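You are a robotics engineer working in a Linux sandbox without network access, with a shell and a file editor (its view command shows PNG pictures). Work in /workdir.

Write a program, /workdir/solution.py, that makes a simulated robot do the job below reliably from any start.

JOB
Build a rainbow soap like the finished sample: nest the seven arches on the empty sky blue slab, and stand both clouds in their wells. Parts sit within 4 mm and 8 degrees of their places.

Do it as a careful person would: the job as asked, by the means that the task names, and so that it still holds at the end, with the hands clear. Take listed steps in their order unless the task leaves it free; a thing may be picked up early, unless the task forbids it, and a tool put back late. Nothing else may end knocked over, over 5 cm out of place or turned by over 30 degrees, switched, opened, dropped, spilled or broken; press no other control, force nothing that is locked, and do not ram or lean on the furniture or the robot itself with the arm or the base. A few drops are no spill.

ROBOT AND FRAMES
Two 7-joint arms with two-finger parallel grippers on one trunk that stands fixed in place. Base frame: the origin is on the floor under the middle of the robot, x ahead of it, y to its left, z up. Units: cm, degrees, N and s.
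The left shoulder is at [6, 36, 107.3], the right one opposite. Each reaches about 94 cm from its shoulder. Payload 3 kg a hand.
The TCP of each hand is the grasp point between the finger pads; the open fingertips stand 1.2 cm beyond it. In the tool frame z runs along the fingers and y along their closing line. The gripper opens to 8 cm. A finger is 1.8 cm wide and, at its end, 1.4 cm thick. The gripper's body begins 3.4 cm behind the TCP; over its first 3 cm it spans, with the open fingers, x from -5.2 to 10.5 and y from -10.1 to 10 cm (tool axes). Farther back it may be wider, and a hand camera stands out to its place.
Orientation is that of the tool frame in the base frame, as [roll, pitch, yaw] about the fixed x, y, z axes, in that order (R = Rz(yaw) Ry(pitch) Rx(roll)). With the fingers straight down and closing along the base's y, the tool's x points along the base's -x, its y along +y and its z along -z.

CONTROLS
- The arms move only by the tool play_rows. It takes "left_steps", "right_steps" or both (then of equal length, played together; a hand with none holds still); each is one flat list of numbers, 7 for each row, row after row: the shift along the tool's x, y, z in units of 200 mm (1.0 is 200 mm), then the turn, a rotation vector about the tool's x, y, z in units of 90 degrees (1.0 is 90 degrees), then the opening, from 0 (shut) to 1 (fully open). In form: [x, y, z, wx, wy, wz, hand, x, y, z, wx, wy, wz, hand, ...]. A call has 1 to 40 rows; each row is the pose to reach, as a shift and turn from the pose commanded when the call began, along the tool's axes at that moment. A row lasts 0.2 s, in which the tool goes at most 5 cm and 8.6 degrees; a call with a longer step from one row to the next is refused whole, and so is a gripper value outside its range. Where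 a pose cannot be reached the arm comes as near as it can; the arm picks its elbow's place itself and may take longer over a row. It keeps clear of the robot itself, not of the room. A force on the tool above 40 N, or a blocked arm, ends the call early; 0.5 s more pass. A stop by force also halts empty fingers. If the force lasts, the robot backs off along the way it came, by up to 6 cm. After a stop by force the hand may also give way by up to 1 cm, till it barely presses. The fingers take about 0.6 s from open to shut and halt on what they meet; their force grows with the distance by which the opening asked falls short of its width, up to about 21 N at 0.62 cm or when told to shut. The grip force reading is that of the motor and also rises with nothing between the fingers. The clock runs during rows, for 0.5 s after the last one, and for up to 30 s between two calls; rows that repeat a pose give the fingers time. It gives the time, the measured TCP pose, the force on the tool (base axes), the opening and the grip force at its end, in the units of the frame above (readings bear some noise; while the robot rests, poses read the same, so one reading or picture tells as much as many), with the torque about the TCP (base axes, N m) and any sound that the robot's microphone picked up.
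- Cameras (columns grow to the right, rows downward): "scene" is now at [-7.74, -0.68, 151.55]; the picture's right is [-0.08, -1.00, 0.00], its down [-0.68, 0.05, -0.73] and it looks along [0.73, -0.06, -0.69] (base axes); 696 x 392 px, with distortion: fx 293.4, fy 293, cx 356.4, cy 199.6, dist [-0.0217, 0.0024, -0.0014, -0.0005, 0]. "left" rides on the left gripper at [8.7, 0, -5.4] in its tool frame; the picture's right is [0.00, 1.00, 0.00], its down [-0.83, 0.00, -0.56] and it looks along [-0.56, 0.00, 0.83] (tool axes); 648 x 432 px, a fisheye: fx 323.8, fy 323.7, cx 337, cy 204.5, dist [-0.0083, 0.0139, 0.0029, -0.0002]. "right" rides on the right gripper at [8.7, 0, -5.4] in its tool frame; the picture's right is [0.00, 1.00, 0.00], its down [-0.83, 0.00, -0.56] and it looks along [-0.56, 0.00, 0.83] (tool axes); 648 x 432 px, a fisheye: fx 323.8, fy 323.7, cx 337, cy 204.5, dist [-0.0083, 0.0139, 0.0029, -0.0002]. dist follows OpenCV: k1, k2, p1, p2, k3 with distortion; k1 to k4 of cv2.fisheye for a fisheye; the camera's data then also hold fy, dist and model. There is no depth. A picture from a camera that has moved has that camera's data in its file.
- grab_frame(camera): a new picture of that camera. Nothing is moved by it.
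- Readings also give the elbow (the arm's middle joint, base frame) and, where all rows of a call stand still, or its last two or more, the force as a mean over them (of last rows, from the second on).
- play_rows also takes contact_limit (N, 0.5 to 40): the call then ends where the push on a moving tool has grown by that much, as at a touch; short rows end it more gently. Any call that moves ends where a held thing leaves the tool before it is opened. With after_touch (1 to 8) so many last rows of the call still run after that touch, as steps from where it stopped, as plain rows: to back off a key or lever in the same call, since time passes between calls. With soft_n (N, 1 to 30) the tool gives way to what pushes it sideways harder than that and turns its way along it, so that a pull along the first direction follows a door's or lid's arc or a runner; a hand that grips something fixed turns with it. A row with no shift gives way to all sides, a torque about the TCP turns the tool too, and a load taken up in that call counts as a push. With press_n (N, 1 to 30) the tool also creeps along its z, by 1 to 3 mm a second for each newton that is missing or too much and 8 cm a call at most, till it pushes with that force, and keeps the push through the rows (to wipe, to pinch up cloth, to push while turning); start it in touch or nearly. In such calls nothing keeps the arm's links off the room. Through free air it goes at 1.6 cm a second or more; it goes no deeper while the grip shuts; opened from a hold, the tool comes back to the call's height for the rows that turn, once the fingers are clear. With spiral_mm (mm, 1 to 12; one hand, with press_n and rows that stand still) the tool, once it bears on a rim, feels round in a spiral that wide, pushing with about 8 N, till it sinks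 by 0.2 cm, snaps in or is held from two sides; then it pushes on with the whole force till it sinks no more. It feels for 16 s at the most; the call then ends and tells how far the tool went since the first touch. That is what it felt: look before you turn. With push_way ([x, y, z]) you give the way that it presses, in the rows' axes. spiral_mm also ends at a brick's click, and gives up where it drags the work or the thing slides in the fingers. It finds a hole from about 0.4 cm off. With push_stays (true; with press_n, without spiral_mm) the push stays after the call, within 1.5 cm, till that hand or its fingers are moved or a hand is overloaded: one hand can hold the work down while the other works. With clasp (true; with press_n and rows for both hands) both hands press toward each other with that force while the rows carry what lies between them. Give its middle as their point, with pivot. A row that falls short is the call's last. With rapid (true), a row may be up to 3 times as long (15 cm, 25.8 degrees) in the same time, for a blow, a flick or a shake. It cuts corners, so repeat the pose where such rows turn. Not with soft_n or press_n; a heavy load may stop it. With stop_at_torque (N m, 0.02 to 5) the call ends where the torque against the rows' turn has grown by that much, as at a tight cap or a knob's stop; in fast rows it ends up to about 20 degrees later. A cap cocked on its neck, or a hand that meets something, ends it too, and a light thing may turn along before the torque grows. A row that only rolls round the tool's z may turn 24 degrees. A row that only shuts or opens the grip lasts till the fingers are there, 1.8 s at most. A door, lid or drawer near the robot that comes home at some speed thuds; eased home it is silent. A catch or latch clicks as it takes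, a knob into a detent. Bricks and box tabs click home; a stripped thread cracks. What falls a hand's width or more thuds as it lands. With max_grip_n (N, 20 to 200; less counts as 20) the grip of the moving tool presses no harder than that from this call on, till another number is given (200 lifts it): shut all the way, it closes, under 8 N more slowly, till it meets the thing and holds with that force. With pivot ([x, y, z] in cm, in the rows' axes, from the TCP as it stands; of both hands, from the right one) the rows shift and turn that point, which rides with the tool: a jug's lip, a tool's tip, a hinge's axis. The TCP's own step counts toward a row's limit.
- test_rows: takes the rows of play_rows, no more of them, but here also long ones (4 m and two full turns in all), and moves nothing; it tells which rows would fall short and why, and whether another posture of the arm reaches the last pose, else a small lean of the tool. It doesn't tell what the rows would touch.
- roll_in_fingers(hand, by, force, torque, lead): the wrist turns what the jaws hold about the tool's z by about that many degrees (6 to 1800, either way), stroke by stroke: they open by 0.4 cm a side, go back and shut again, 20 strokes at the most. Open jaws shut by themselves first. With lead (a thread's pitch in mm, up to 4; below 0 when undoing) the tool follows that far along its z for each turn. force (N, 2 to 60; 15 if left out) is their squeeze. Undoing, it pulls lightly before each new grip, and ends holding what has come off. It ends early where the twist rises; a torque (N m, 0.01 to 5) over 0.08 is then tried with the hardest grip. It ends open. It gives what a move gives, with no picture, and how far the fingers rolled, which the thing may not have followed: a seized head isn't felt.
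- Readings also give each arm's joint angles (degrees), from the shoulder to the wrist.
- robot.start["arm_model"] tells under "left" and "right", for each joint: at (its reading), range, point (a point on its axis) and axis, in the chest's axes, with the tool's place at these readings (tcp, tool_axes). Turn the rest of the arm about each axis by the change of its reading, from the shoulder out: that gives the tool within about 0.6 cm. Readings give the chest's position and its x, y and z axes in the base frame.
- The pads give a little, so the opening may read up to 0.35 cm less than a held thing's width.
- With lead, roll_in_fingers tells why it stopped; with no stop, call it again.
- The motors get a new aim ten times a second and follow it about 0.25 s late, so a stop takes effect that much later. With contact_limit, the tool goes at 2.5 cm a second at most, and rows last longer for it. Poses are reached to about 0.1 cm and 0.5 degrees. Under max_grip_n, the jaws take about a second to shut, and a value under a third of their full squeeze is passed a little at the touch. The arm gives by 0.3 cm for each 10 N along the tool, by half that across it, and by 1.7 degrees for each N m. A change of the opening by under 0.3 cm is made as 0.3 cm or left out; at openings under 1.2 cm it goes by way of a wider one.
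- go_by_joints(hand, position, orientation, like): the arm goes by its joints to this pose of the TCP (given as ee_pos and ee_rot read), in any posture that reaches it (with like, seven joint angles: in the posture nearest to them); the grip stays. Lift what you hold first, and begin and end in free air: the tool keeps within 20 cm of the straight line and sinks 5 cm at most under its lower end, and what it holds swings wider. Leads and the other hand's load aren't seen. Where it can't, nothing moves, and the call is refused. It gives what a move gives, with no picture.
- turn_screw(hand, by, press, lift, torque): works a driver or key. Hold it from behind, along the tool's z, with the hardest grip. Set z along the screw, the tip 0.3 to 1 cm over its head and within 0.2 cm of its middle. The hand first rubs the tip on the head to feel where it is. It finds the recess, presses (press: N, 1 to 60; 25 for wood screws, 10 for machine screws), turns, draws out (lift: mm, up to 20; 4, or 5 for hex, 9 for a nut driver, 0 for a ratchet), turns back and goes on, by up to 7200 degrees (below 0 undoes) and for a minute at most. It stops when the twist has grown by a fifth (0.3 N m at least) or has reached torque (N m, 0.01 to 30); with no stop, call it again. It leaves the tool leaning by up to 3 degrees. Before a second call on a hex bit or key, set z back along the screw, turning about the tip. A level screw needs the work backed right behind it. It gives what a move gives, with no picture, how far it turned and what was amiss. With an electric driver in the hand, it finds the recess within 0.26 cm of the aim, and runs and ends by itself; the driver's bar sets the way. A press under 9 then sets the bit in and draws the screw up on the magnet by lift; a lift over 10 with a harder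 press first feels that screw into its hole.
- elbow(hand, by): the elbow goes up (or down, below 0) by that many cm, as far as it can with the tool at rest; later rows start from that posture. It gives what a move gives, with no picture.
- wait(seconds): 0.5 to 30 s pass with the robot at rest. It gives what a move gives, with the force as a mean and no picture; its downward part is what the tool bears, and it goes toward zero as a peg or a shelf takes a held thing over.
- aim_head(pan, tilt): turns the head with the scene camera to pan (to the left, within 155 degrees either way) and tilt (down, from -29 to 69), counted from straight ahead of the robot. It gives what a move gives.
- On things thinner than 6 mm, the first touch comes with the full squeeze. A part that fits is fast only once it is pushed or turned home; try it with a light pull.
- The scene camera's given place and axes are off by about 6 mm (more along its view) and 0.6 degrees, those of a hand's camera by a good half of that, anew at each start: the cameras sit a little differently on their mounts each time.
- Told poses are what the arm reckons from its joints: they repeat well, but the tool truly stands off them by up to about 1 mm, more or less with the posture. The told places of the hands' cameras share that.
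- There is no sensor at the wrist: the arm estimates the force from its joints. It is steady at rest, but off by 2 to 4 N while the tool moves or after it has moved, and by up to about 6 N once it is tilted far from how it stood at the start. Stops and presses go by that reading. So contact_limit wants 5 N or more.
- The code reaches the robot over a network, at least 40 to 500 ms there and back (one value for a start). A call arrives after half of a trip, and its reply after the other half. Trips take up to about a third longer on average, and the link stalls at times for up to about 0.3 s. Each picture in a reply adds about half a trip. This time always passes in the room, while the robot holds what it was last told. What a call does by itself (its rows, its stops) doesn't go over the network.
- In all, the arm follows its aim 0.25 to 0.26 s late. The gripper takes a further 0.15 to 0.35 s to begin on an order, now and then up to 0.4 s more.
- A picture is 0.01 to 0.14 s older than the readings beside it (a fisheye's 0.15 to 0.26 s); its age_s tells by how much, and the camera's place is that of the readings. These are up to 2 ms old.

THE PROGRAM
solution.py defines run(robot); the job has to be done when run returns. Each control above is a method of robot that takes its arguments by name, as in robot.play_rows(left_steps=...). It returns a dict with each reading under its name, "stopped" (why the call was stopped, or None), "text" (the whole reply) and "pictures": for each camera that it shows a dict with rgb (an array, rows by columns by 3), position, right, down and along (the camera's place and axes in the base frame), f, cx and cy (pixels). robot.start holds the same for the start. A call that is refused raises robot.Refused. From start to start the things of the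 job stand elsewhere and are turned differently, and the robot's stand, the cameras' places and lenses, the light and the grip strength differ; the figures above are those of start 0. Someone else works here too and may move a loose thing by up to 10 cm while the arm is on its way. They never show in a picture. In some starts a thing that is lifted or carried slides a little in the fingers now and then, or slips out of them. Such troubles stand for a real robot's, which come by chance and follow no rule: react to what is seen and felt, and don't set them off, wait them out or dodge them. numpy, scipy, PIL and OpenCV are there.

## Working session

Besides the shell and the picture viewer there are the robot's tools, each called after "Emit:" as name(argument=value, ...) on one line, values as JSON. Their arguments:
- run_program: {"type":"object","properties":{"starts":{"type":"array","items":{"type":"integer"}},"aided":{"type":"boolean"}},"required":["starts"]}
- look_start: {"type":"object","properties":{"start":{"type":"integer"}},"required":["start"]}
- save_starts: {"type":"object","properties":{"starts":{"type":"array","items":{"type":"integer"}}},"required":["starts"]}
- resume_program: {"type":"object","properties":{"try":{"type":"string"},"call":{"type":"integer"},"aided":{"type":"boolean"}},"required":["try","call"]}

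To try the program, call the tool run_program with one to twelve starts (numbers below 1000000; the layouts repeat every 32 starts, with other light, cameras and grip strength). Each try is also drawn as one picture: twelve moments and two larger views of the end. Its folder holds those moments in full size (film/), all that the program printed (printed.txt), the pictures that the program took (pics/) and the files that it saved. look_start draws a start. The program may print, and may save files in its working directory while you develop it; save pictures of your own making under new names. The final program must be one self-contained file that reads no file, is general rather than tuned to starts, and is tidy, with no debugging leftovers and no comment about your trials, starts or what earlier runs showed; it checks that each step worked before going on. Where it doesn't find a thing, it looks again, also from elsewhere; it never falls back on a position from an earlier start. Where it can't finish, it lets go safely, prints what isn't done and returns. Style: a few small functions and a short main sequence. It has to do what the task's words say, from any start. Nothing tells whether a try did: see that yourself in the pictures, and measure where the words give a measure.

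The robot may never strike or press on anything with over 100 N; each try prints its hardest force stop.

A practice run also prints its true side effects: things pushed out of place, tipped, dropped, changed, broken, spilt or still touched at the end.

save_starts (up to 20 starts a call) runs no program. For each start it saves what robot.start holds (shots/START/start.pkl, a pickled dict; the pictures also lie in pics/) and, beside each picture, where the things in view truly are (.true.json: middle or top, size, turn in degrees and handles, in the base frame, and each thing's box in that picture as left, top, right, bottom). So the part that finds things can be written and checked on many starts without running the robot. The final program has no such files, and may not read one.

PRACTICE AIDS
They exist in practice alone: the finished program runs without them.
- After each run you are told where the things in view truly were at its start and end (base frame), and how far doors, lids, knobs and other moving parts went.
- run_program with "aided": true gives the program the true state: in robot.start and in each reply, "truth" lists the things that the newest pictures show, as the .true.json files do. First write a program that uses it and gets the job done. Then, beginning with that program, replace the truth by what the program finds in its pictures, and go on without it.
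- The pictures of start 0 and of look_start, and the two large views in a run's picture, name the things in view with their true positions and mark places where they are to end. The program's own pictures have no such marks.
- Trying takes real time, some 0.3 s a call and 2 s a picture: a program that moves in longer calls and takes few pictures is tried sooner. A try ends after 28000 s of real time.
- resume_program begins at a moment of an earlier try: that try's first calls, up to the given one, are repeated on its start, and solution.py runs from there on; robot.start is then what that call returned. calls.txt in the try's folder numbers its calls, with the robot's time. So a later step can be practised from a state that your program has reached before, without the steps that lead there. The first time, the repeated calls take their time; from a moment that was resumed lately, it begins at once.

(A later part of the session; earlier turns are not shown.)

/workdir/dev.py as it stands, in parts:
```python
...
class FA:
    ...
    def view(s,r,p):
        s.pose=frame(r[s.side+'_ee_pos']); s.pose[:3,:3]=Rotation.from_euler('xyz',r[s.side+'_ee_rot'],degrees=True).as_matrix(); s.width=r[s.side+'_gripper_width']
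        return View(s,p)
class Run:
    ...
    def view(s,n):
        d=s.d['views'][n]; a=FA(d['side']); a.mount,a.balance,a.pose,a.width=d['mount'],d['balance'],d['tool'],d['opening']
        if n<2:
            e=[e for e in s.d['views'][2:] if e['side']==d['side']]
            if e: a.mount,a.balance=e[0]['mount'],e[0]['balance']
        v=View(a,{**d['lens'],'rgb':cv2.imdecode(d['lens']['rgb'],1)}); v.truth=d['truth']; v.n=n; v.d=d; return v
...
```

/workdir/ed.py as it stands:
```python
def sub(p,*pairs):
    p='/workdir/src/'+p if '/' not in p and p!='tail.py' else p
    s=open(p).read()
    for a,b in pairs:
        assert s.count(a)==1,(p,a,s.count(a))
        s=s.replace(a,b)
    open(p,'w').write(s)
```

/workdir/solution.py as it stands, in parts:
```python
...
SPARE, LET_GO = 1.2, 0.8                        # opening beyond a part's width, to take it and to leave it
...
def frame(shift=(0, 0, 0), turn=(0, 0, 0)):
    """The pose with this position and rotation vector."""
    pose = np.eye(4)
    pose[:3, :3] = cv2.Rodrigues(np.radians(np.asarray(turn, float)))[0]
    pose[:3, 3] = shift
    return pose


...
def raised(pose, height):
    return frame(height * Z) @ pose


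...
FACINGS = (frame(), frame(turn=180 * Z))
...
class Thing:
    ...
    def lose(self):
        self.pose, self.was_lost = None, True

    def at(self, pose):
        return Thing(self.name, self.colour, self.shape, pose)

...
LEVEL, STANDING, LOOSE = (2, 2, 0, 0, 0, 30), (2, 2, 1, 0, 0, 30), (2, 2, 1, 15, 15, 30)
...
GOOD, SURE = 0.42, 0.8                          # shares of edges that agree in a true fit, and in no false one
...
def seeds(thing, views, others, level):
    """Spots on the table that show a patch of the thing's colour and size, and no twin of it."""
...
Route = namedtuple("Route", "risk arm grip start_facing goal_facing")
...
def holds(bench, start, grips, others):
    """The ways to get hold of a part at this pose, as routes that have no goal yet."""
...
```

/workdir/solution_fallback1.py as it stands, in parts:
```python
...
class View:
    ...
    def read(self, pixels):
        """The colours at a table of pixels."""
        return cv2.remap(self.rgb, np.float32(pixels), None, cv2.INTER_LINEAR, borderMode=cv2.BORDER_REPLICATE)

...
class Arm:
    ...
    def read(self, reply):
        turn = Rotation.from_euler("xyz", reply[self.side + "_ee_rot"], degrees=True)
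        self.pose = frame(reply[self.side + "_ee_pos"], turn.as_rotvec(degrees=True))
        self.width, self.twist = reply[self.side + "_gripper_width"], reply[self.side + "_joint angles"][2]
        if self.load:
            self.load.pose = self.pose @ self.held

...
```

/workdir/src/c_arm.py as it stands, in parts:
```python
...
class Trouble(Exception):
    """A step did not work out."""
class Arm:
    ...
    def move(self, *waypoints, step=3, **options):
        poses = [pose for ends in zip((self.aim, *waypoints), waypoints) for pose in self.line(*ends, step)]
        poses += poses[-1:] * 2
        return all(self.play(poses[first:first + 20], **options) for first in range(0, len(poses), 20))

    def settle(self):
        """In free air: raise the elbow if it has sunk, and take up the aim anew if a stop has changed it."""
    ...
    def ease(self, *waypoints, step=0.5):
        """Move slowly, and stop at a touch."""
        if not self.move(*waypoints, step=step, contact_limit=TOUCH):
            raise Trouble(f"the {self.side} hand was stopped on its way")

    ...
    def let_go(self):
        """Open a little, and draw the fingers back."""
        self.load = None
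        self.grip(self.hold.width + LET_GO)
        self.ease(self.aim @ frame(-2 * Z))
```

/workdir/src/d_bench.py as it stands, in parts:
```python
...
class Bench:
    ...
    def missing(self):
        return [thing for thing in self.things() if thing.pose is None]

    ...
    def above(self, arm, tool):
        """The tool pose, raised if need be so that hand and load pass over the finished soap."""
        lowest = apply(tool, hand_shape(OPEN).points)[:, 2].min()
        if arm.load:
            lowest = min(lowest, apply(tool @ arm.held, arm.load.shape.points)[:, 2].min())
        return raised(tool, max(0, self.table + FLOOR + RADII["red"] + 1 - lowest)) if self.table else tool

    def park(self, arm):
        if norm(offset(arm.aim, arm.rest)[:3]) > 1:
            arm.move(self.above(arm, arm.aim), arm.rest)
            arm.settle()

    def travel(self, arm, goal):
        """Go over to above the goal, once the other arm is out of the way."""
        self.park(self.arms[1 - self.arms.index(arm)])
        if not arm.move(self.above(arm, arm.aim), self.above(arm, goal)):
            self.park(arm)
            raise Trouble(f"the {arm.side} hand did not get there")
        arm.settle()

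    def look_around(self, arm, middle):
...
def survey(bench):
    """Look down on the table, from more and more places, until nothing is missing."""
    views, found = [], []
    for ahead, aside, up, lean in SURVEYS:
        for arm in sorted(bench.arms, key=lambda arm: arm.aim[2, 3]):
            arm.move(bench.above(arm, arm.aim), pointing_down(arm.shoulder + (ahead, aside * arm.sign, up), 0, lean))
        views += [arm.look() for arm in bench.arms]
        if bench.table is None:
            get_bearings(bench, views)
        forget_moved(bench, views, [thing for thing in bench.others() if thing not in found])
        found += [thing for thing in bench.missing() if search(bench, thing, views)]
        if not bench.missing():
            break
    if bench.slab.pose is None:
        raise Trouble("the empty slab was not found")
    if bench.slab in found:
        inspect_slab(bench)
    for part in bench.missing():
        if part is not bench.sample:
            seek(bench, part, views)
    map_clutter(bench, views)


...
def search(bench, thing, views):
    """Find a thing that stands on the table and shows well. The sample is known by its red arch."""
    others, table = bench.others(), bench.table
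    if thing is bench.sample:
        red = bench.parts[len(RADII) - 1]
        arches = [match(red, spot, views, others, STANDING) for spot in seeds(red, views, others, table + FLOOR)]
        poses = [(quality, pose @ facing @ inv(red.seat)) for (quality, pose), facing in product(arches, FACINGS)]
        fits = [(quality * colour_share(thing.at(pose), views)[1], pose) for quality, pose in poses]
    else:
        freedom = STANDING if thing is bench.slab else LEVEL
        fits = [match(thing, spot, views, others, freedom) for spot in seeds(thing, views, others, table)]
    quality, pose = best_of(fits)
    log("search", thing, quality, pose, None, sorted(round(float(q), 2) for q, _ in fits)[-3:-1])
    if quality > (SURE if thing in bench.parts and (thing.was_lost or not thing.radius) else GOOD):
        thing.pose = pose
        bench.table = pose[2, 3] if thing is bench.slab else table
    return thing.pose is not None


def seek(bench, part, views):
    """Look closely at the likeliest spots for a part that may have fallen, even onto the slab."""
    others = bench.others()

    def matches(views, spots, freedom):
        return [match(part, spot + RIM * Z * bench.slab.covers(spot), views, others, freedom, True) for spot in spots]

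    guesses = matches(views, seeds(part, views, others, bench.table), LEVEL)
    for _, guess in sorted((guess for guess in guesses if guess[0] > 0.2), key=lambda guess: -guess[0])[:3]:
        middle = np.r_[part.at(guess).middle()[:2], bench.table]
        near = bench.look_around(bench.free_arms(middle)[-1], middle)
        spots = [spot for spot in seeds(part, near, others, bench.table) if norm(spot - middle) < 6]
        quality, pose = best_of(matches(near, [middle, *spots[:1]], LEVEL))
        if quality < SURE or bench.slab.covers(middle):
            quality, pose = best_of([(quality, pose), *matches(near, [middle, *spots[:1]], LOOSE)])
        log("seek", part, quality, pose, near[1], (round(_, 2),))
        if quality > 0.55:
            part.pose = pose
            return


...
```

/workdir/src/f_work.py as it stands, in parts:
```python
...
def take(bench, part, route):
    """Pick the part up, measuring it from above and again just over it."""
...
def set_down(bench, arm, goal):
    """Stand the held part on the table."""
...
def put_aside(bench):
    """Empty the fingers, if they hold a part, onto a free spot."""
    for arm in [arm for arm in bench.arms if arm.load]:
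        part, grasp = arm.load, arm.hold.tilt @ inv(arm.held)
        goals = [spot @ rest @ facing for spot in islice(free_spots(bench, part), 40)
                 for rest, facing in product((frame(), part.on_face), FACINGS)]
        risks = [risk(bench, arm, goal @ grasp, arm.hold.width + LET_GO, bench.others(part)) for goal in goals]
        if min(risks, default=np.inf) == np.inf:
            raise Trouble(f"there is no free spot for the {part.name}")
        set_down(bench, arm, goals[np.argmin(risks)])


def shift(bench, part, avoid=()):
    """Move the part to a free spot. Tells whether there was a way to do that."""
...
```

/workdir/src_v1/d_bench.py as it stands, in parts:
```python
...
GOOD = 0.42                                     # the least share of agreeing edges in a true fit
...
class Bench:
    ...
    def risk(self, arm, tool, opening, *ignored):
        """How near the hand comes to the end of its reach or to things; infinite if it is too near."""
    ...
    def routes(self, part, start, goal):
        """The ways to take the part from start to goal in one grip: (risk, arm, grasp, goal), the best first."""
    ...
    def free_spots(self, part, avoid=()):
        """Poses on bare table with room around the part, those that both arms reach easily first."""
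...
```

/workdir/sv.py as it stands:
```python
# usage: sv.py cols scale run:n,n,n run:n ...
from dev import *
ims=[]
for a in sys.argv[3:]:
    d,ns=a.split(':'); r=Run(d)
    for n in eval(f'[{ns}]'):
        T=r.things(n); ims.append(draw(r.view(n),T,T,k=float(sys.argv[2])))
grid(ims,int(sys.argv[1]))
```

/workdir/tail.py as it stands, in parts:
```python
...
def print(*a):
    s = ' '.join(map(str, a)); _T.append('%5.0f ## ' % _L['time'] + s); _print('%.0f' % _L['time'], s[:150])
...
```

```bash
cd /workdir; python3 sv.py 2 1 027_start10:41,47,60,55; cat runs/027_start10/log.txt | cut -c1-190 | grep -v settle | awk '$1>1130' | head -90
```

```text
 1148 verify red arch q0.98 [73.75 -10.71 77.29] -101.2 err [0.04 -0.01 -0.13] -0.2 tilt 0 [-0.01 0.10 -0.12 0.31 0.00 -0.16] v203
 1148 routes cloud q4.00 [(1.62, 'left', 8), (1.66, 'left', 8)]
 1160 locate cloud q0.45 [76.48 32.00 76.02] -92.2 err [0.28 0.00 0.64] -0.2 tilt 90 v206
 1163 locate cloud q0.37 [76.26 32.06 76.02] -92.2 err [0.06 0.06 0.64] -0.2 tilt 90 v207
 1168 taken cloud q0.00 [76.26 32.02 76.02] -92.2 err [0.06 0.02 0.64] -0.2 tilt 90 ('left', 3.93)
 1173 ##    TEXT left hand out of reach, approached as far as the arm can: row 3 (row 3: joint 1 at its end (1 is at the shoulder); short by 1.7 cm and 8.0 degrees)
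 1181 ## Trouble: the left hand did not get there.
 1196 load cloud q0.27 [57.37 0.16 83.29] -89.8 err [0.45 0.06 0.32] 0.2 tilt 90 [-0.40 0.00 0.40 1.23 -0.16 0.03] v210
 1224 verify red arch q0.97 [73.70 -10.71 77.26] -101.0 err [0.01 -0.02 -0.16] -0.0 tilt 0 [-0.01 0.07 -0.15 -0.24 -0.00 -0.03] v211
 1224 routes cloud q8.00 [(1.61, 'left', 8), (1.61, 'left', 8)]
 1235 locate cloud q0.48 [57.31 0.11 76.02] -90.3 err [0.41 0.01 0.64] -0.3 tilt 90 v214
 1239 locate cloud q0.33 [57.19 0.05 76.02] -90.0 err [0.29 -0.05 0.64] -0.0 tilt 90 v215
 1243 taken cloud q0.00 [57.19 0.21 76.02] -90.0 err [0.29 0.11 0.64] 0.0 tilt 90 ('left', 3.93)
 1250 load cloud q0.25 [70.91 -6.31 83.47] 79.4 err [-0.23 0.08 0.49] -0.6 tilt 91 [-0.15 0.00 0.20 2.06 0.11 -0.10] v216
 1250 locate slab q0.86 [72.62 -10.38 76.02] -100.9 err [0.12 0.02 0.02] 0.1 tilt 0 v216
 1254 load cloud q0.30 [71.42 -6.33 79.87] 78.9 err [0.42 -0.05 0.89] -0.1 tilt 90 [0.49 0.00 -0.21 4.49 0.03 -0.00] v217
 1254 locate slab q0.89 [72.60 -10.35 76.02] -101.0 err [0.10 0.05 0.02] -0.0 tilt 0 v217
 1262 seated cloud q0.00 [71.18 -6.20 77.75] 78.7 [0.13 0.01 -0.34 -0.14 0.50 0.29]
 1266 locate slab q0.92 [72.60 -10.35 76.02] -101.0 err [0.10 0.05 0.02] 0.0 tilt 0 v218
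 1266 verify cloud q0.60 [70.90 -6.20 77.57] -90.0 err [-0.00 -0.08 0.32] 11.0 tilt 90 [-0.06 -0.30 0.16 -18.20 6.60 12.17] v218
 1266 ## Trouble: the cloud does not sit in its seat.
 1276 slide cloud q0.00 [70.90 -6.20 77.57] -90.0 err [-0.00 -0.08 0.32] 11.0 tilt 90 [-3.86 1.04 0.00]
 1293 locate cloud q0.76 [70.85 -6.45 77.57] -88.7 err [-0.05 -0.32 0.32] 12.3 tilt 90 v221
 1303 locate cloud q0.00 [66.98 -5.41 77.57] -88.7 err [-3.91 0.71 0.32] 12.3 tilt 90 v222
 1303 ## Trouble: the cloud is not where it was.
 1313 search cloud q0.74 [65.37 16.60 76.02] 66.2 err [-7.43 -5.90 0.04] 31.2 tilt 0 [0.57, 0.59]
 1321 search cloud q0.62 [64.24 13.83 76.02] 75.7 err [-8.56 -8.67 0.04] 40.7 tilt 0 [0.56, 0.61]
 1330 search cloud q0.62 [64.24 13.83 76.02] 75.7 err [-8.56 -8.67 0.04] 40.7 tilt 0 [0.56, 0.61]
 1361 seek cloud q0.96 [69.99 -6.11 78.41] 78.8 err [-0.01 -0.06 -0.09] -0.2 tilt 90 (np.float64(0.91),) v230
 1361 shift cloud q0.00 [55.67 -0.00 76.72] 90.0 err [-14.30 6.30 -1.78] 11.0 tilt 90 (3.23, 'left', 90)
 1378 locate cloud q0.95 [70.27 -6.06 78.41] -100.4 err [0.27 0.00 -0.09] 0.6 tilt 90 v232
 1378 share sample q0.62 (0.81,) v232
 1381 locate cloud q0.92 [70.33 -6.06 78.41] -100.5 err [0.33 0.00 -0.09] 0.5 tilt 90 v233
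 1385 taken cloud q0.00 [70.32 -6.08 78.41] -100.5 err [0.32 -0.02 -0.09] 0.5 tilt 90 ('left', 3.93)
 1388 load cloud q0.91 [55.56 -0.01 84.73] -90.1 err [0.09 0.08 0.03] -0.1 tilt 90 [0.16 -0.00 -0.18 -0.13 0.14 0.11] v234
 1414 verify red arch q0.96 [73.72 -10.72 77.29] -101.2 err [0.01 -0.02 -0.13] -0.2 tilt 0 [-0.00 0.09 -0.12 0.14 0.00 -0.24] v235
 1414 routes cloud q0.00 []
 1414 shift cloud q0.00 [57.00 -0.00 76.02] 90.0 err [-0.00 0.10 0.64] 0.0 tilt 90 (2.21, 'right', 62)
 1423 locate cloud q1.00 [55.66 -0.13 76.72] 90.2 err [-0.01 -0.03 0.02] 0.2 tilt 90 v238
 1427 locate cloud q0.95 [55.66 -0.16 76.72] 89.9 err [-0.01 -0.07 0.02] -0.1 tilt 90 v239
 1431 taken cloud q0.00 [55.66 -0.18 76.72] 90.1 err [-0.01 -0.08 0.02] 0.1 tilt 90 ('right', 3.93)
 1440 load cloud q0.95 [56.96 -0.03 83.83] -89.9 err [-0.01 -0.02 -0.07] 0.1 tilt 12 [-0.04 0.00 0.09 -0.09 -0.06 -0.14] v240
 1447 ##    STOP stopped in row 1 (right hand): the force on the tool passed its limit at 40 [-1.10 1.20 0.00]
 1447 ## Trouble: the right hand was stopped on its way.
 1468 verify red arch q0.97 [73.74 -10.71 77.27] -101.3 err [0.03 -0.01 -0.15] -0.3 tilt 0 [-0.03 0.10 -0.14 0.21 0.00 -0.24] v243
 1468 routes cloud q8.00 [(1.61, 'left', 8), (1.61, 'left', 8)]
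 1475 locate cloud q0.99 [56.87 0.05 76.02] -89.7 err [-0.13 -0.05 -0.06] 0.3 tilt 0 v246
 1478 locate cloud q0.95 [56.87 0.05 76.02] -90.2 err [-0.13 -0.05 -0.06] -0.2 tilt 0 v247
 1482 taken cloud q0.00 [56.87 0.15 76.02] -90.4 err [-0.13 0.05 -0.06] -0.4 tilt 0 ('right', 3.92)
 1489 load cloud q1.00 [71.00 -6.48 83.69] 78.4 err [-0.10 -0.08 -0.09] -0.6 tilt 0 [-0.11 0.00 0.07 -0.31 0.08 -0.18] v248
 1489 locate slab q0.92 [72.51 -10.51 76.02] -101.1 err [0.01 -0.11 0.02] -0.1 tilt 0 v248
 1492 load cloud q1.00 [70.85 -6.46 79.64] 78.6 err [-0.07 -0.06 -0.04] -0.4 tilt 0 [0.03 0.00 -0.00 -1.20 -0.18 0.08] v249
 1492 locate slab q0.95 [72.49 -10.51 76.02] -101.1 err [-0.01 -0.11 0.02] -0.1 tilt 0 v249
 1501 seated cloud q0.00 [70.93 -6.56 77.33] 78.8 [0.00 0.01 0.05 0.18 -0.10 0.11]
 1504 locate slab q0.95 [72.37 -10.61 76.02] -100.6 err [-0.03 -0.11 0.02] 0.4 tilt 0 v250
 1504 verify cloud q1.00 [70.86 -6.52 77.29] -103.0 err [-0.14 -0.05 -0.09] -2.0 tilt 0 [-0.04 -0.07 -0.12 -0.62 1.29 -2.34] v250
 1504 routes cloud q4.00 [(1.73, 'left', 8), (1.75, 'left', 8)]
 1516 locate cloud q0.99 [72.81 22.50 76.02] -145.4 err [0.01 -0.00 0.04] -0.4 tilt 0 v251
 1519 locate cloud q0.94 [72.90 22.39 76.02] -144.8 err [0.10 -0.11 0.04] 0.2 tilt 0 v252
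 1524 taken cloud q0.00 [72.85 22.35 76.02] -144.7 err [0.05 -0.15 0.04] 0.3 tilt 0 ('left', 3.93)
 1528 load cloud q0.37 [69.17 -13.97 84.22] -100.5 err [-0.32 0.06 0.35] 0.5 tilt 0 [0.37 -0.00 -0.38 3.54 -0.25 0.03] v253
 1528 locate slab q0.94 [72.55 -10.52 76.02] -100.7 err [0.15 -0.02 0.02] 0.3 tilt 0 v253
 1531 load cloud q0.74 [69.35 -13.68 79.69] -100.6 err [0.11 0.02 0.11] 0.4 tilt 0 [0.10 0.00 -0.11 1.90 -0.03 0.02] v254
 1531 locate slab q0.88 [72.64 -10.58 76.02] -100.8 err [0.24 -0.08 0.02] 0.2 tilt 0 v254
 1540 seated cloud q0.00 [69.67 -13.70 77.56] -100.8 [0.01 -0.03 -0.17 0.00 0.30 0.03]
 1543 locate slab q0.83 [72.59 -10.53 76.02] -101.0 err [0.29 -0.03 0.02] -0.0 tilt 0 v255
 1543 verify cloud q0.99 [69.60 -13.67 77.56] -101.0 err [0.09 0.03 0.18] -0.0 tilt 0 [-0.04 -0.16 0.15 0.52 0.12 -0.01] v255
 1564 verify red arch q0.98 [73.52 -10.72 77.25] -100.8 err [-0.07 -0.03 -0.17] 0.2 tilt 0 [-0.01 0.09 -0.16 -0.03 -0.00 -0.06] v256
 1564 verify cloud q0.85 [70.85 -6.42 77.29] -100.4 err [-0.04 -0.05 -0.09] 0.6 tilt 0 [-0.04 0.01 -0.12 -0.68 0.94 0.32] v256
 1564 verify cloud q0.90 [69.47 -13.72 77.26] -100.2 err [-0.03 -0.02 -0.11] 0.8 tilt 0 [-0.02 0.02 -0.15 -0.37 0.12 0.50] v256
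 1569 ## cpu 201 elbow 105.28 [17, -32, -21, 145, -12, 67, 4, -7, -30, 0, 145, 1, 65, -6]
```

View /workdir/v/a.png

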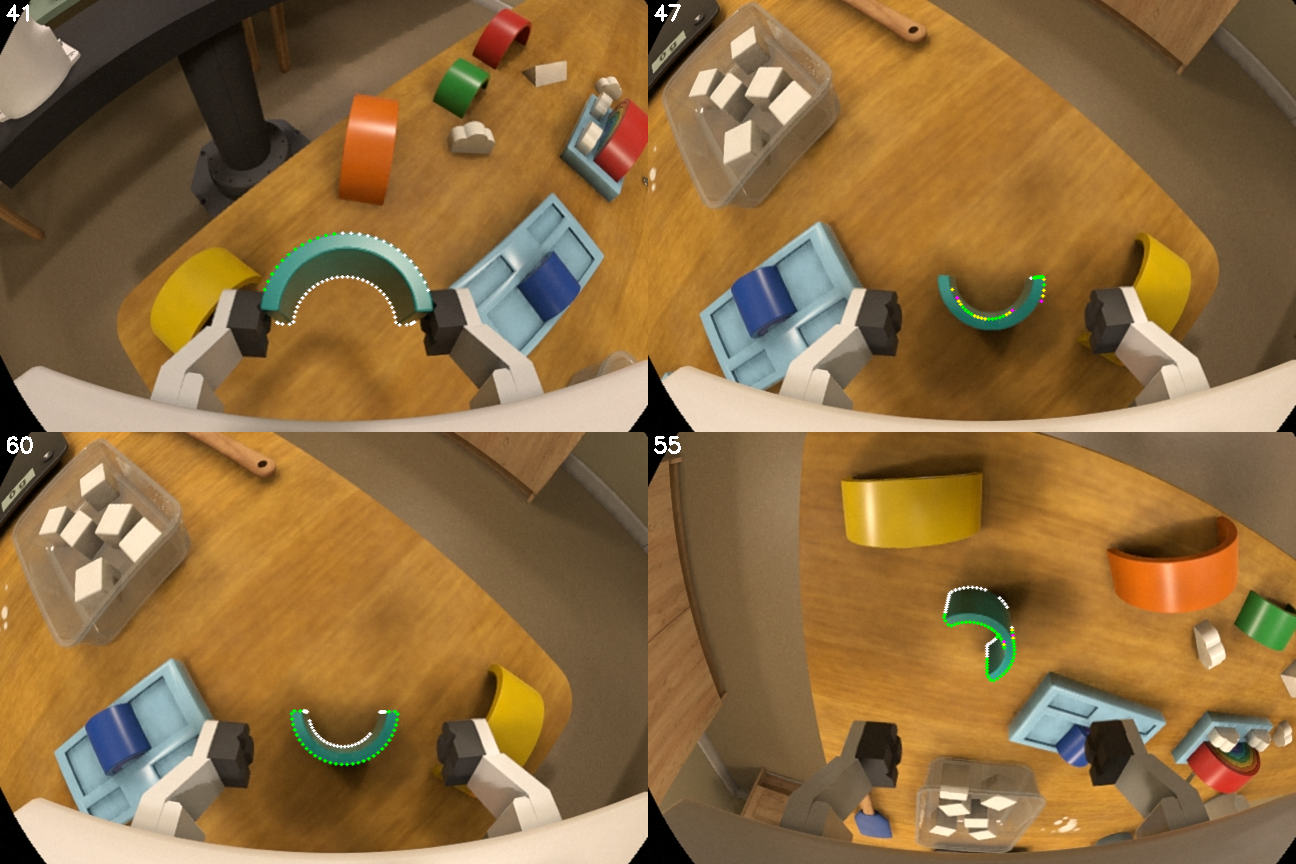

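```bash
cd /workdir; ls runs/027_start10 | head; grep -n -i "stop" runs/027_start10/calls.txt | head; grep -n -B3 -A2 " 1447\.\| 1446\." runs/027_start10/calls.txt | cut -c1-260 | head -20; cat > t.py <<'EOF'
from dev import *
r=Run('027_start10')
for n,x,ys in ((47,340,range(296,336,2)),(41,345,range(228,290,3)),(55,315,range(148,200,3))):
    v=r.view(n); px=np.array([[(x,y) for y in ys]],float)
    h=cv2.cvtColor(v.read(px)*np.float32(v.arm.balance),cv2.COLOR_RGB2HSV)[0]
    print(n,' '.join('%d:%.0f/%.2f/%.2f'%(y,*c) for y,c in zip(ys,h)))
EOF
python3 t.py
```

```text
calls.txt
film
film.png
log.pkl
log.txt
pics
printed.txt
solution.py
692-692 1439.6 s grab_frame
693-693 1444.1 s play_rows
694-694 1445.5 s play_rows
695:695 1447.1 s play_rows
696-696 1450.9 s play_rows
697-697 1454.5 s play_rows
47 296:39/0.67/0.38 298:38/0.66/0.38 300:39/0.67/0.36 302:39/0.66/0.36 304:39/0.66/0.36 306:38/0.69/0.34 308:39/0.69/0.33 310:40/0.63/0.33 312:57/0.37/0.35 314:97/0.24/0.43 316:132/0.25/0.45 318:163/0.48/0.46 320:173/0.72/0.45 322:175/0.78/0.45 324:175/0.78/0.45 326:175/0.76/0.45 328:173/0.68/0.41 330:143/0.42/0.20 332:45/0.86/0.13 334:39/0.89/0.15
41 228:37/0.62/0.62 231:41/0.47/0.56 234:174/0.29/0.71 237:183/0.32/0.80 240:182/0.30/0.81 243:183/0.29/0.81 246:181/0.40/0.72 249:167/0.55/0.40 252:148/0.36/0.33 255:142/0.34/0.34 258:134/0.30/0.33 261:128/0.27/0.32 264:124/0.27/0.32 267:124/0.26/0.32 270:118/0.24/0.32 273:108/0.27/0.33 276:49/0.48/0.41 279:37/0.66/0.62 282:38/0.67/0.63 285:37/0.67/0.63 288:38/0.67/0.63
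55 148:37/0.67/0.45 151:37/0.68/0.41 154:39/0.62/0.37 157:57/0.59/0.18 160:92/0.43/0.18 163:95/0.41/0.20 166:101/0.41/0.21 169:101/0.44/0.21 172:101/0.43/0.22 175:106/0.40/0.23 178:113/0.39/0.23 181:164/0.51/0.39 184:174/0.51/0.57 187:171/0.49/0.55 190:71/0.28/0.53 193:39/0.62/0.68 196:38/0.65/0.68 199:38/0.65/0.68
```

```bash
cd /workdir; grep -h "STOP\|stopped in" runs/*/printed.txt runs/*/log.txt 2>/dev/null | sed 's/^ *[0-9]* *#* *//' | cut -c1-220 | sort | uniq -c | sort -rn | head -20; python3 sv.py 2 1 027_start10:240,241
```

```text
      2 STOP stopped in row 8 (right hand): the held thing left the tool; the commanded  [1.40 -0.30 1.00]
      2 STOP stopped in row 8 (right hand): the force on the tool changed by as much as  [1.60 1.10 -0.50]
      2 STOP stopped in row 6 (right hand): the held thing left the tool; the commanded  [0.00 -1.50 -1.70]
      2 STOP stopped in row 6 (right hand): the held thing left the tool; the commanded  [-0.40 -1.00 -0.10]
      2 STOP stopped in row 6 (left hand): the held thing left the tool; the commanded p [0.50 0.40 1.00]
      2 STOP stopped in row 5 (right hand): the held thing left the tool; the commanded  [0.20 1.10 1.30]
      2 STOP stopped in row 4 (right hand): the held thing left the tool; the commanded pose is now the measured one
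      2 STOP stopped in row 4 (right hand): the held thing left the tool; the commanded  [0.30 2.30 0.20]
      2 STOP stopped in row 4 (left hand): the held thing left the tool; the commanded p [1.90 0.50 -0.10]
      2 STOP stopped in row 4 (left hand): the held thing left the tool; the commanded p [1.40 -0.50 0.20]
      2 STOP stopped in row 3 (left hand): the held thing left the tool; the commanded p [0.10 -1.40 -0.20]
      2 STOP stopped in row 2 (left hand): the held thing left the tool; the commanded p [0.90 -0.10 1.50]
      2 STOP stopped in row 19 (right hand): the force on the tool changed by as much as was asked; the commanded pose now lies on the row's line, as far along as the tool got
      2 STOP stopped in row 19 (right hand): the force on the tool changed by as much as was asked; the commanded pose now lies on the row's line, as far a
      2 STOP stopped in row 18 (right hand): the force on the tool changed by as much as was asked; the commanded pose now lies on the row's line, as far along as the tool got
      2 STOP stopped in row 18 (right hand): the force on the tool changed by as much as was asked; the commanded pose now lies on the row's line, as far a
      2 STOP stopped in row 13 (right hand): the force on the tool changed by as much as was asked; the commanded pose now lies on the row's line, as far along as the tool got
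      2 STOP stopped in row 13 (right hand): the force on the tool changed by as much as was asked; the commanded pose now lies on the row's line, as far a
      2 STOP stopped in row 13 (right hand): the force on the tool changed by as much as [0.40 -1.40 -0.70]
      2 STOP stopped in row 13 (left hand): the force on the tool changed by as much as  [-0.10 -0.70 -1.00]
```

View /workdir/v/a.png

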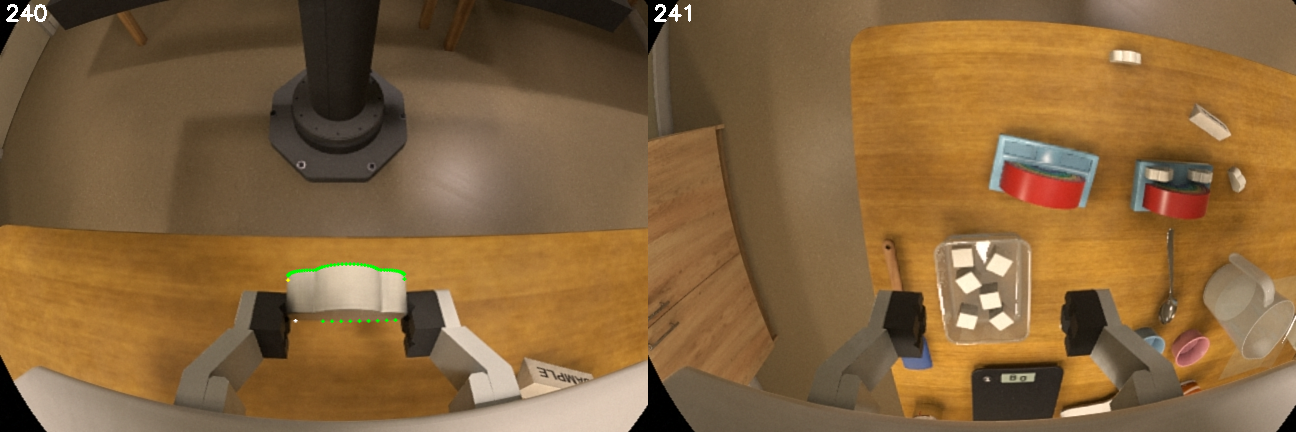

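```bash
cd /workdir; cat > exp_stop.py <<'EOF'
import numpy as np, cv2
from scipy.spatial.transform import Rotation
def run(robot):
    r = robot.start
    R = Rotation.from_euler('xyz', r['right_ee_rot'], degrees=True).as_matrix()
    def say(r):
        print(r['time'], r['right_ee_pos'], r['right_ee_rot'], r['right_ft_force'], r['right_ft_torque'], r['right_gripper_width'], r['right_joint angles'], r['right_elbow'], r['stopped'] if 'stopped' in r else '')
    def shot(n):
        for c in ('scene', 'left'):
            cv2.imwrite(f'{n}_{c}.png', robot.grab_frame(camera=c)['pictures'][c]['rgb'][:, :, ::-1])
    say(r)
    d = R.T @ [0, 0, -7.66] / 20
    rows = [[*(d * min(k / 16, 1)), 0, 0, 0, 0] for k in range(1, 19)]
    say(robot.play_rows(right_steps=np.ravel(rows).tolist(), contact_limit=15, max_grip_n=20))
    shot('a')
    say(robot.play_rows(right_steps=[0, 0, 0, 0, 0, 0, 0.6] * 2, max_grip_n=20))
    shot('b')
    rows = [[0, 0, -0.1 * min(k / 5, 1), 0, 0, 0, 0.6] for k in range(1, 8)]
    r = robot.play_rows(right_steps=np.ravel(rows).tolist(), contact_limit=15, max_grip_n=20)
    say(r); print(r['text'])
    shot('c')
EOF
cp exp_stop.py solution.py
```

```text
(no output)
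```

Emit:
resume_program(try="027_start10", call=692, aided=true)

```text
start 10: the program ran to its end; ended at 1449 s after 9 calls; force stops 0; side effects: none; picture: runs/029_start10/film.png
truly, at the start (base frame, cm): sky blue soap slab middle [73.9, -10.5, 77.1], turned -101.0 degrees; purple soap arch middle [65.5, -13.1, 76.7], turned 7.0 degrees; blue soap arch middle [66.1, 2.2, 77.0], turned -95.0 degrees; teal soap arch middle [65.9, -26.1, 77.4], turned -158.0 degrees; green soap arch middle [58.8, 1.7, 77.7], turned -85.0 degrees; yellow soap arch middle [58.6, -28.2, 78.0], turned -79.0 degrees; orange soap arch middle [57.4, -11.1, 78.4], turned -55.0 degrees; red soap arch middle [57.8, 14.7, 78.7], turned -92.0 degrees; soap cloud middle [72.8, 22.5, 77.3], turned 35.0 degrees; soap cloud middle [74.1, -21.3, 77.3], turned -16.0 degrees; sample sign middle [64.3, 15.2, 77.1], turned -111.0 degrees; finished rainbow soap middle [74.2, 9.5, 79.4], turned -90.0 degrees
truly, at the end (base frame, cm): sky blue soap slab middle [72.5, -10.4, 77.1], turned -101.0 degrees; green soap arch middle [73.7, -10.7, 79.1], turned -101.0 degrees; yellow soap arch middle [73.7, -10.6, 79.4], turned -101.0 degrees; orange soap arch middle [73.7, -10.7, 79.8], turned -101.0 degrees; red soap arch middle [73.7, -10.7, 80.1], turned -101.0 degrees; soap cloud middle [72.8, 22.5, 77.3], turned 35.0 degrees; soap cloud middle [56.9, 0.1, 77.4], turned 90.0 degrees; sample sign middle [64.3, 15.2, 77.1], turned -111.0 degrees; finished rainbow soap middle [74.2, 9.5, 79.4], turned -90.0 degrees; soap cube tub middle [89.5, -18.0, 78.2], turned 3.0 degrees; spoon middle [90.5, 13.0, 76.9], turned 12.0 degrees; pouring jug middle [92.5, 27.0, 83.2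], turned -155.0 degrees
1439.6 [57.87, -0.02, 85.43] [-179.8, -50.0, -179.9] [-2.0, 0.0, 0.0] [0.25, -0.02, -0.05] 3.93 [33.3, 65.7, -12.6, 49.0, 31.1, 113.0, 22.6] [33.81, -19.88, 113.0] None
1443.8 [57.8, 0.02, 77.7] [-179.8, -50.0, -179.9] [-1.3, 0.4, 0.7] [0.21, -0.04, -0.07] 3.93 [32.1, 75.1, -11.0, 42.8, 30.7, 109.4, 22.2] [34.48, -20.0, 107.6] None
1445.6 [57.8, 0.03, 77.71] [-179.8, -50.0, -179.9] [-1.3, 0.4, 0.9] [0.25, -0.04, -0.08] 4.84 [32.1, 75.1, -11.0, 42.8, 30.7, 109.4, 22.2] [34.48, -20.0, 107.6] None
1448.3 [59.17, -0.03, 79.08] [179.4, -49.8, -179.8] [-1.2, -0.3, 0.6] [0.3, -0.1, -0.12] 4.84 [25.2, 81.7, 4.0, 28.3, 18.8, 114.5, 28.3] [35.13, -21.59, 103.72] None
time: 1448.3
left_ee_pos: [44.0, 39.96, 109.25]
left_ee_rot: [-179.8, 0.1, 180.0]
left_ft_force: [1.3, -1.4, 0.4]
left_mean force: [1.29, -1.41, 0.35]
left_ft_torque: [-0.03, 0.16, -0.15]
left_gripper_width: 4.84
left_finger_force: 0.0
left_joint angles: [17.0, -32.7, -20.6, 145.2, -11.8, 66.1, 4.3]
left_elbow: [-3.2, 41.89, 138.09]
right_ee_pos: [59.17, -0.03, 79.08]
right_ee_rot: [179.4, -49.8, -179.8]
right_ft_force: [-1.2, -0.3, 0.6]
right_mean force: [-1.37, 0.13, 0.03]
right_ft_torque: [0.3, -0.1, -0.12]
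right_gripper_width: 4.84
right_finger_force: 0.1
right_joint angles: [25.2, 81.7, 4.0, 28.3, 18.8, 114.5, 28.3]
right_elbow: [35.13, -21.59, 103.72]
right joints allow a turn about the tool's z of: [0.0, 0.0]
chest position: [0.0, 0.01, 107.32]
chest axes: [[1.0, 0.0, 0.0], [0.0, 1.0, -0.0001], [0.0, 0.0001, 1.0]]
head pan, tilt: [-1.4, 44.3]
```

```bash
cd /workdir; cat ed.py; cat > t.py <<'EOF'
from ed import sub
sub('c_arm.py',
('''        """Open a little, and draw the fingers back."""''','''        """Open a little, and lift the fingers off."""'''),
('self.ease(self.aim @ frame(-2 * Z))','self.ease(raised(self.aim, 2))'))
sub('d_bench.py',
('''        """Go over to above the goal, once the other arm is out of the way."""
        self.park(self.arms[1 - self.arms.index(arm)])
        if not arm.move(self.above(arm, arm.aim), self.above(arm, goal)):
            self.park(arm)
            raise Trouble(f"the {arm.side} hand did not get there")
        arm.settle()
''','''        """Go over to above the goal, once the other arm is out of the way; if need be, by way of the rest."""
        self.park(self.arms[1 - self.arms.index(arm)])
        for _ in range(2):
            if arm.move(self.above(arm, arm.aim), self.above(arm, goal)):
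                return arm.settle()
            self.park(arm)
        raise Trouble(f"the {arm.side} hand did not get there")
'''),
('''        found += [thing for thing in bench.missing() if search(bench, thing, views)]
''','''        found += [thing for thing in bench.missing() if search(bench, thing, views)]
'''),
('''    """Find a thing that stands on the table and shows well. The sample is known by its red arch."""
    others, table = bench.others(), bench.table
''','''    """Find a thing that stands on the table and shows well. The sample is known by its red arch."""
    others, table = bench.others(), bench.table
    if thing in bench.parts and thing.was_lost:
        return False
'''),
('''    if quality > (SURE if thing in bench.parts and (thing.was_lost or not thing.radius) else GOOD):''',
 '''    if quality > (SURE if thing.colour == "white" else GOOD):'''),
('''    guesses = matches(views, seeds(part, views, others, bench.table), LEVEL)
    for _, guess in sorted((guess for guess in guesses if guess[0] > 0.2), key=lambda guess: -guess[0])[:3]:
''','''    guesses, best = matches(views, seeds(part, views, others, bench.table), LEVEL), 0.5
    for _, guess in sorted((guess for guess in guesses if guess[0] > 0.2), key=lambda guess: -guess[0])[:3]:
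'''),
('''        if quality > 0.55:
            part.pose = pose
            return
''','''        if quality > best:
            best, part.pose = quality, pose
        if best > SURE:
            return
'''))
sub('f_work.py',
('''        part, grasp = arm.load, arm.hold.tilt @ inv(arm.held)
        goals = [spot @ rest @ facing for spot in islice(free_spots(bench, part), 40)
                 for rest, facing in product((frame(), part.on_face), FACINGS)]
        risks = [risk(bench, arm, goal @ grasp, arm.hold.width + LET_GO, bench.others(part)) for goal in goals]
        if min(risks, default=np.inf) == np.inf:
            raise Trouble(f"there is no free spot for the {part.name}")
        set_down(bench, arm, goals[np.argmin(risks)])
''','''        part, holding = arm.load, [Route(0, arm, arm.hold, None, None)]
        goals = (spot @ rest for spot in free_spots(bench, part) for rest in (frame(), part.on_face))
        goal = next((goal @ route.goal_facing for goal in goals for route in routes(bench, part, holding, goal)), None)
        if goal is None:
            raise Trouble(f"there is no free spot for the {part.name}")
        set_down(bench, arm, goal)
'''))
EOF
python3 t.py
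cat > exp_lay.py <<'EOF'


# ================= development only: lay parts on their faces, then forget them
_add = add
def add(bench, part):
    index = bench.parts.index(part)
    if index in PLAN:
        PLAN.remove(index)
        grips = [g._replace(tilt=frame()) for g in part.grips if 1 < g.cost - bool(part.radius) < 1.6]
        for _ in range(3):
            beginnings = holds(bench, part.pose, grips, bench.others(part))
            for spot in islice(free_spots(bench, bench.parts[6]), 200):
                goal = spot @ part.on_face
                ways = routes(bench, part, beginnings, goal)
                if ways:
                    take(bench, part, ways[0]); set_down(bench, ways[0].arm, goal @ ways[0].goal_facing)
                    part.lose(); part.tries = 0
                    raise Trouble(f'LAID {part.name}')
            part.tries += 2
            shift(bench, part, [part.at(part.pose)])
    return _add(bench, part)
EOF
cat > mklay.sh <<'EOF'
#!/bin/bash
cd /workdir; (cat src/*.py tail.py; echo "PLAN = $1"; cat exp_lay.py) > solution.py
EOF
chmod +x mklay.sh; ./mklay.sh "[0,1,2,3,4,5,6,7]"; python3 -c "import ast;ast.parse(open('solution.py').read())"
```

```text
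def sub(p,*pairs):
    p='/workdir/src/'+p if '/' not in p and p!='tail.py' else p
    s=open(p).read()
    for a,b in pairs:
        assert s.count(a)==1,(p,a,s.count(a))
        s=s.replace(a,b)
    open(p,'w').write(s)
```

Emit:
run_program(starts=[2,3], aided=true)

```text
start 2: the program ran to its end; ended at 1061 s after 529 calls; force stops 0; side effects: none; picture: runs/030_start2/film.png
truly, at the start (base frame, cm): sky blue soap slab middle [79.3, -10.3, 77.1], turned -78.0 degrees; purple soap arch middle [81.2, -26.3, 76.7], turned 68.0 degrees; blue soap arch middle [71.9, 1.4, 77.0], turned -86.0 degrees; teal soap arch middle [72.9, -26.8, 77.4], turned 159.0 degrees; green soap arch middle [64.3, -0.3, 77.7], turned -90.0 degrees; yellow soap arch middle [65.1, -28.7, 78.0], turned -111.0 degrees; orange soap arch middle [63.6, -13.9, 78.4], turned 104.0 degrees; red soap arch middle [65.4, 12.8, 78.7], turned -121.0 degrees; soap cloud middle [59.7, -3.1, 77.3], turned 73.0 degrees; soap cloud middle [71.0, -18.3, 77.3], turned -58.0 degrees; sample sign middle [73.0, 11.5, 77.1], turned -90.0 degrees; finished rainbow soap middle [79.2, 9.5, 79.4], turned -90.0 degrees; soap base cube middle [88.9, -21.0, 77.8], turned 5.0 degrees; soap base cube middle [90.0, -16.1, 77.8], turned -28.0 degrees; soap base cube middle [92.9, -20.3, 77.8], turned 33.0 degrees; soap cube tub middle [94.5, -18.0, 78.2], turned 3.0 degrees
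truly, at the end (base frame, cm): sky blue soap slab middle [78.0, -10.9, 77.1], turned -78.0 degrees; purple soap arch middle [79.2, -10.6, 78.1], turned 102.0 degrees; blue soap arch middle [79.2, -10.6, 78.4], turned -77.0 degrees; teal soap arch middle [79.2, -10.6, 78.8], turned 102.0 degrees; green soap arch middle [79.2, -10.6, 79.1], turned -78.0 degrees; yellow soap arch middle [79.2, -10.6, 79.4], turned 102.0 degrees; orange soap arch middle [79.3, -10.6, 79.8], turned 103.0 degrees; red soap arch middle [79.2, -10.6, 80.1], turned 103.0 degrees; soap cloud middle [76.7, -15.0, 78.7], turned -78.0 degrees; soap cloud middle [75.2, -7.8, 78.7], turned -78.0 degrees
67 Trouble: the purple arch is not where it was.
256    TEXT right hand out of reach, approached as far as the arm can: row 9 (row 9: the arm is stretched; short by 1.2 cm and 8.0 degrees)
409    TEXT right hand out of reach, approached as far as the arm can: row 9 (row 9: the arm is stretched; short by 1.2 cm and 8.0 degrees)
1061 cpu 66 elbow 106.41 [11, -31, -15, 145, -9, 66, 1, -5, -30, -1, 145, 0, 65, -6]

start 3: the program ran to its end; ended at 1122 s after 533 calls; force stops 0; side effects: none; picture: runs/030_start3/film.png
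truly, at the start (base frame, cm): sky blue soap slab middle [78.5, -14.5, 77.1], turned -90.0 degrees; purple soap arch middle [81.7, -25.2, 76.7], turned -170.0 degrees; blue soap arch middle [66.5, 3.4, 77.0], turned -20.0 degrees; teal soap arch middle [80.5, -33.0, 77.4], turned 109.0 degrees; green soap arch middle [62.4, -9.5, 77.7], turned -78.0 degrees; yellow soap arch middle [70.8, -33.8, 78.0], turned -121.0 degrees; orange soap arch middle [65.6, -21.0, 78.4], turned -114.0 degrees; red soap arch middle [63.8, 14.7, 78.7], turned 92.0 degrees; soap cloud middle [72.0, -0.8, 77.3], turned 72.0 degrees; soap cloud middle [69.9, -7.0, 77.3], turned -19.0 degrees; sample sign middle [72.2, 7.6, 77.1], turned -90.0 degrees; finished rainbow soap middle [79.8, 6.1, 79.4], turned -84.0 degrees
truly, at the end (base frame, cm): sky blue soap slab middle [76.9, -14.5, 77.1], turned -88.0 degrees; purple soap arch middle [78.1, -14.5, 78.1], turned -88.0 degrees; blue soap arch middle [78.1, -14.5, 78.4], turned -88.0 degrees; teal soap arch middle [78.1, -14.5, 78.8], turned -88.0 degrees; green soap arch middle [78.1, -14.5, 79.1], turned -88.0 degrees; yellow soap arch middle [78.1, -14.4, 79.4], turned -88.0 degrees; orange soap arch middle [78.1, -14.5, 79.8], turned 92.0 degrees; red soap arch middle [78.1, -14.5, 80.1], turned 92.0 degrees; soap cloud middle [74.6, -10.9, 78.7], turned 92.0 degrees; soap cloud middle [75.0, -18.3, 78.7], turned -88.0 degrees
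145 Trouble: the cloud has been moved.
1122 cpu 81 elbow 109.49 [18, -33, -21, 145, -12, 66, 5, 3, -31, -8, 145, -5, 65, -2]
```

```bash
cd /workdir; sed -i 's/goal = spot @ part.on_face/goal = raised(spot @ part.on_face, 1.6 if part.radius else 3.6)/' exp_lay.py; ./mklay.sh "[0,1,2,3,4,5,6,7]"; grep -v settle runs/030_start2/log.txt | cut -c1-170 | sed -n 12,24p; grep -v settle runs/030_start3/log.txt | cut -c1-170 | grep -B3 -A6 "been moved"
```

```text
   41 inspect slab q0.93 [79.37 -10.41 76.04] -77.9 err [0.07 -0.11 0.04] 0.1 tilt 0 left v3
   60 inspect slab q0.93 [79.31 -10.26 76.04] -78.1 err [0.01 0.04 0.04] -0.1 tilt 0 right v6
   60 shift purple arch q0.00 [69.00 -6.00 76.04] 135.0 err [-12.20 20.30 0.04] 67.0 tilt 0 (0.35, 'right', 8)
   67 locate purple arch q0.00 [81.11 -26.12 76.04] 68.5 err [3.41 7.18 0.04] -4.5 tilt 0 v8
   67 ## Trouble: the purple arch is not where it was.
   74 share blue arch q0.67 (1.91,) v9
  100 seek purple arch q0.84 [77.70 -33.27 76.04] 73.3 err [-0.00 0.03 0.04] 0.3 tilt 0 (np.float64(0.74),) v16
  100 routes purple arch q3.00 [(1.11, 'right', 0), (1.64, 'right', 8)]
  106 locate purple arch q1.00 [77.72 -33.30 76.04] 73.0 err [0.02 0.00 0.04] -0.0 tilt 0 v18
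  110 locate purple arch q0.99 [77.69 -33.33 76.04] 73.0 err [-0.01 -0.03 0.04] -0.0 tilt 0 v19
  114 taken purple arch q0.00 [77.66 -33.33 76.04] 72.8 err [-0.04 -0.03 0.04] -0.2 tilt 0 ('right', 3.38)
  117 load purple arch q1.00 [80.43 -10.00 83.75] 101.7 err [0.03 0.10 -0.05] -0.3 tilt 0 [-0.01 -0.00 0.03 -0.10 0.00 0.05] v20
  117 locate slab q0.94 [79.32 -10.32 76.04] -78.0 err [0.02 -0.02 0.04] -0.0 tilt 0 v20
  142 routes purple arch q2.00 [(1.92, 'right', 0), (2.41, 'right', 8)]
  145 locate purple arch q1.00 [68.95 -12.04 76.08] 90.4 err [0.05 0.06 0.08] 0.4 tilt 0 v17
  145 share cloud q0.00 (1.0,) v17
  145 ## Trouble: the cloud has been moved.
  153 share sample q0.68 (1.95,) v18
  153 share teal arch q0.56 (1.97,) v18
  158 share sample q0.68 (3.83,) v18
  158 share teal arch q0.59 (3.28,) v18
  165 share sample q0.69 (5.5,) v18
  165 share teal arch q0.63 (4.23,) v18
```

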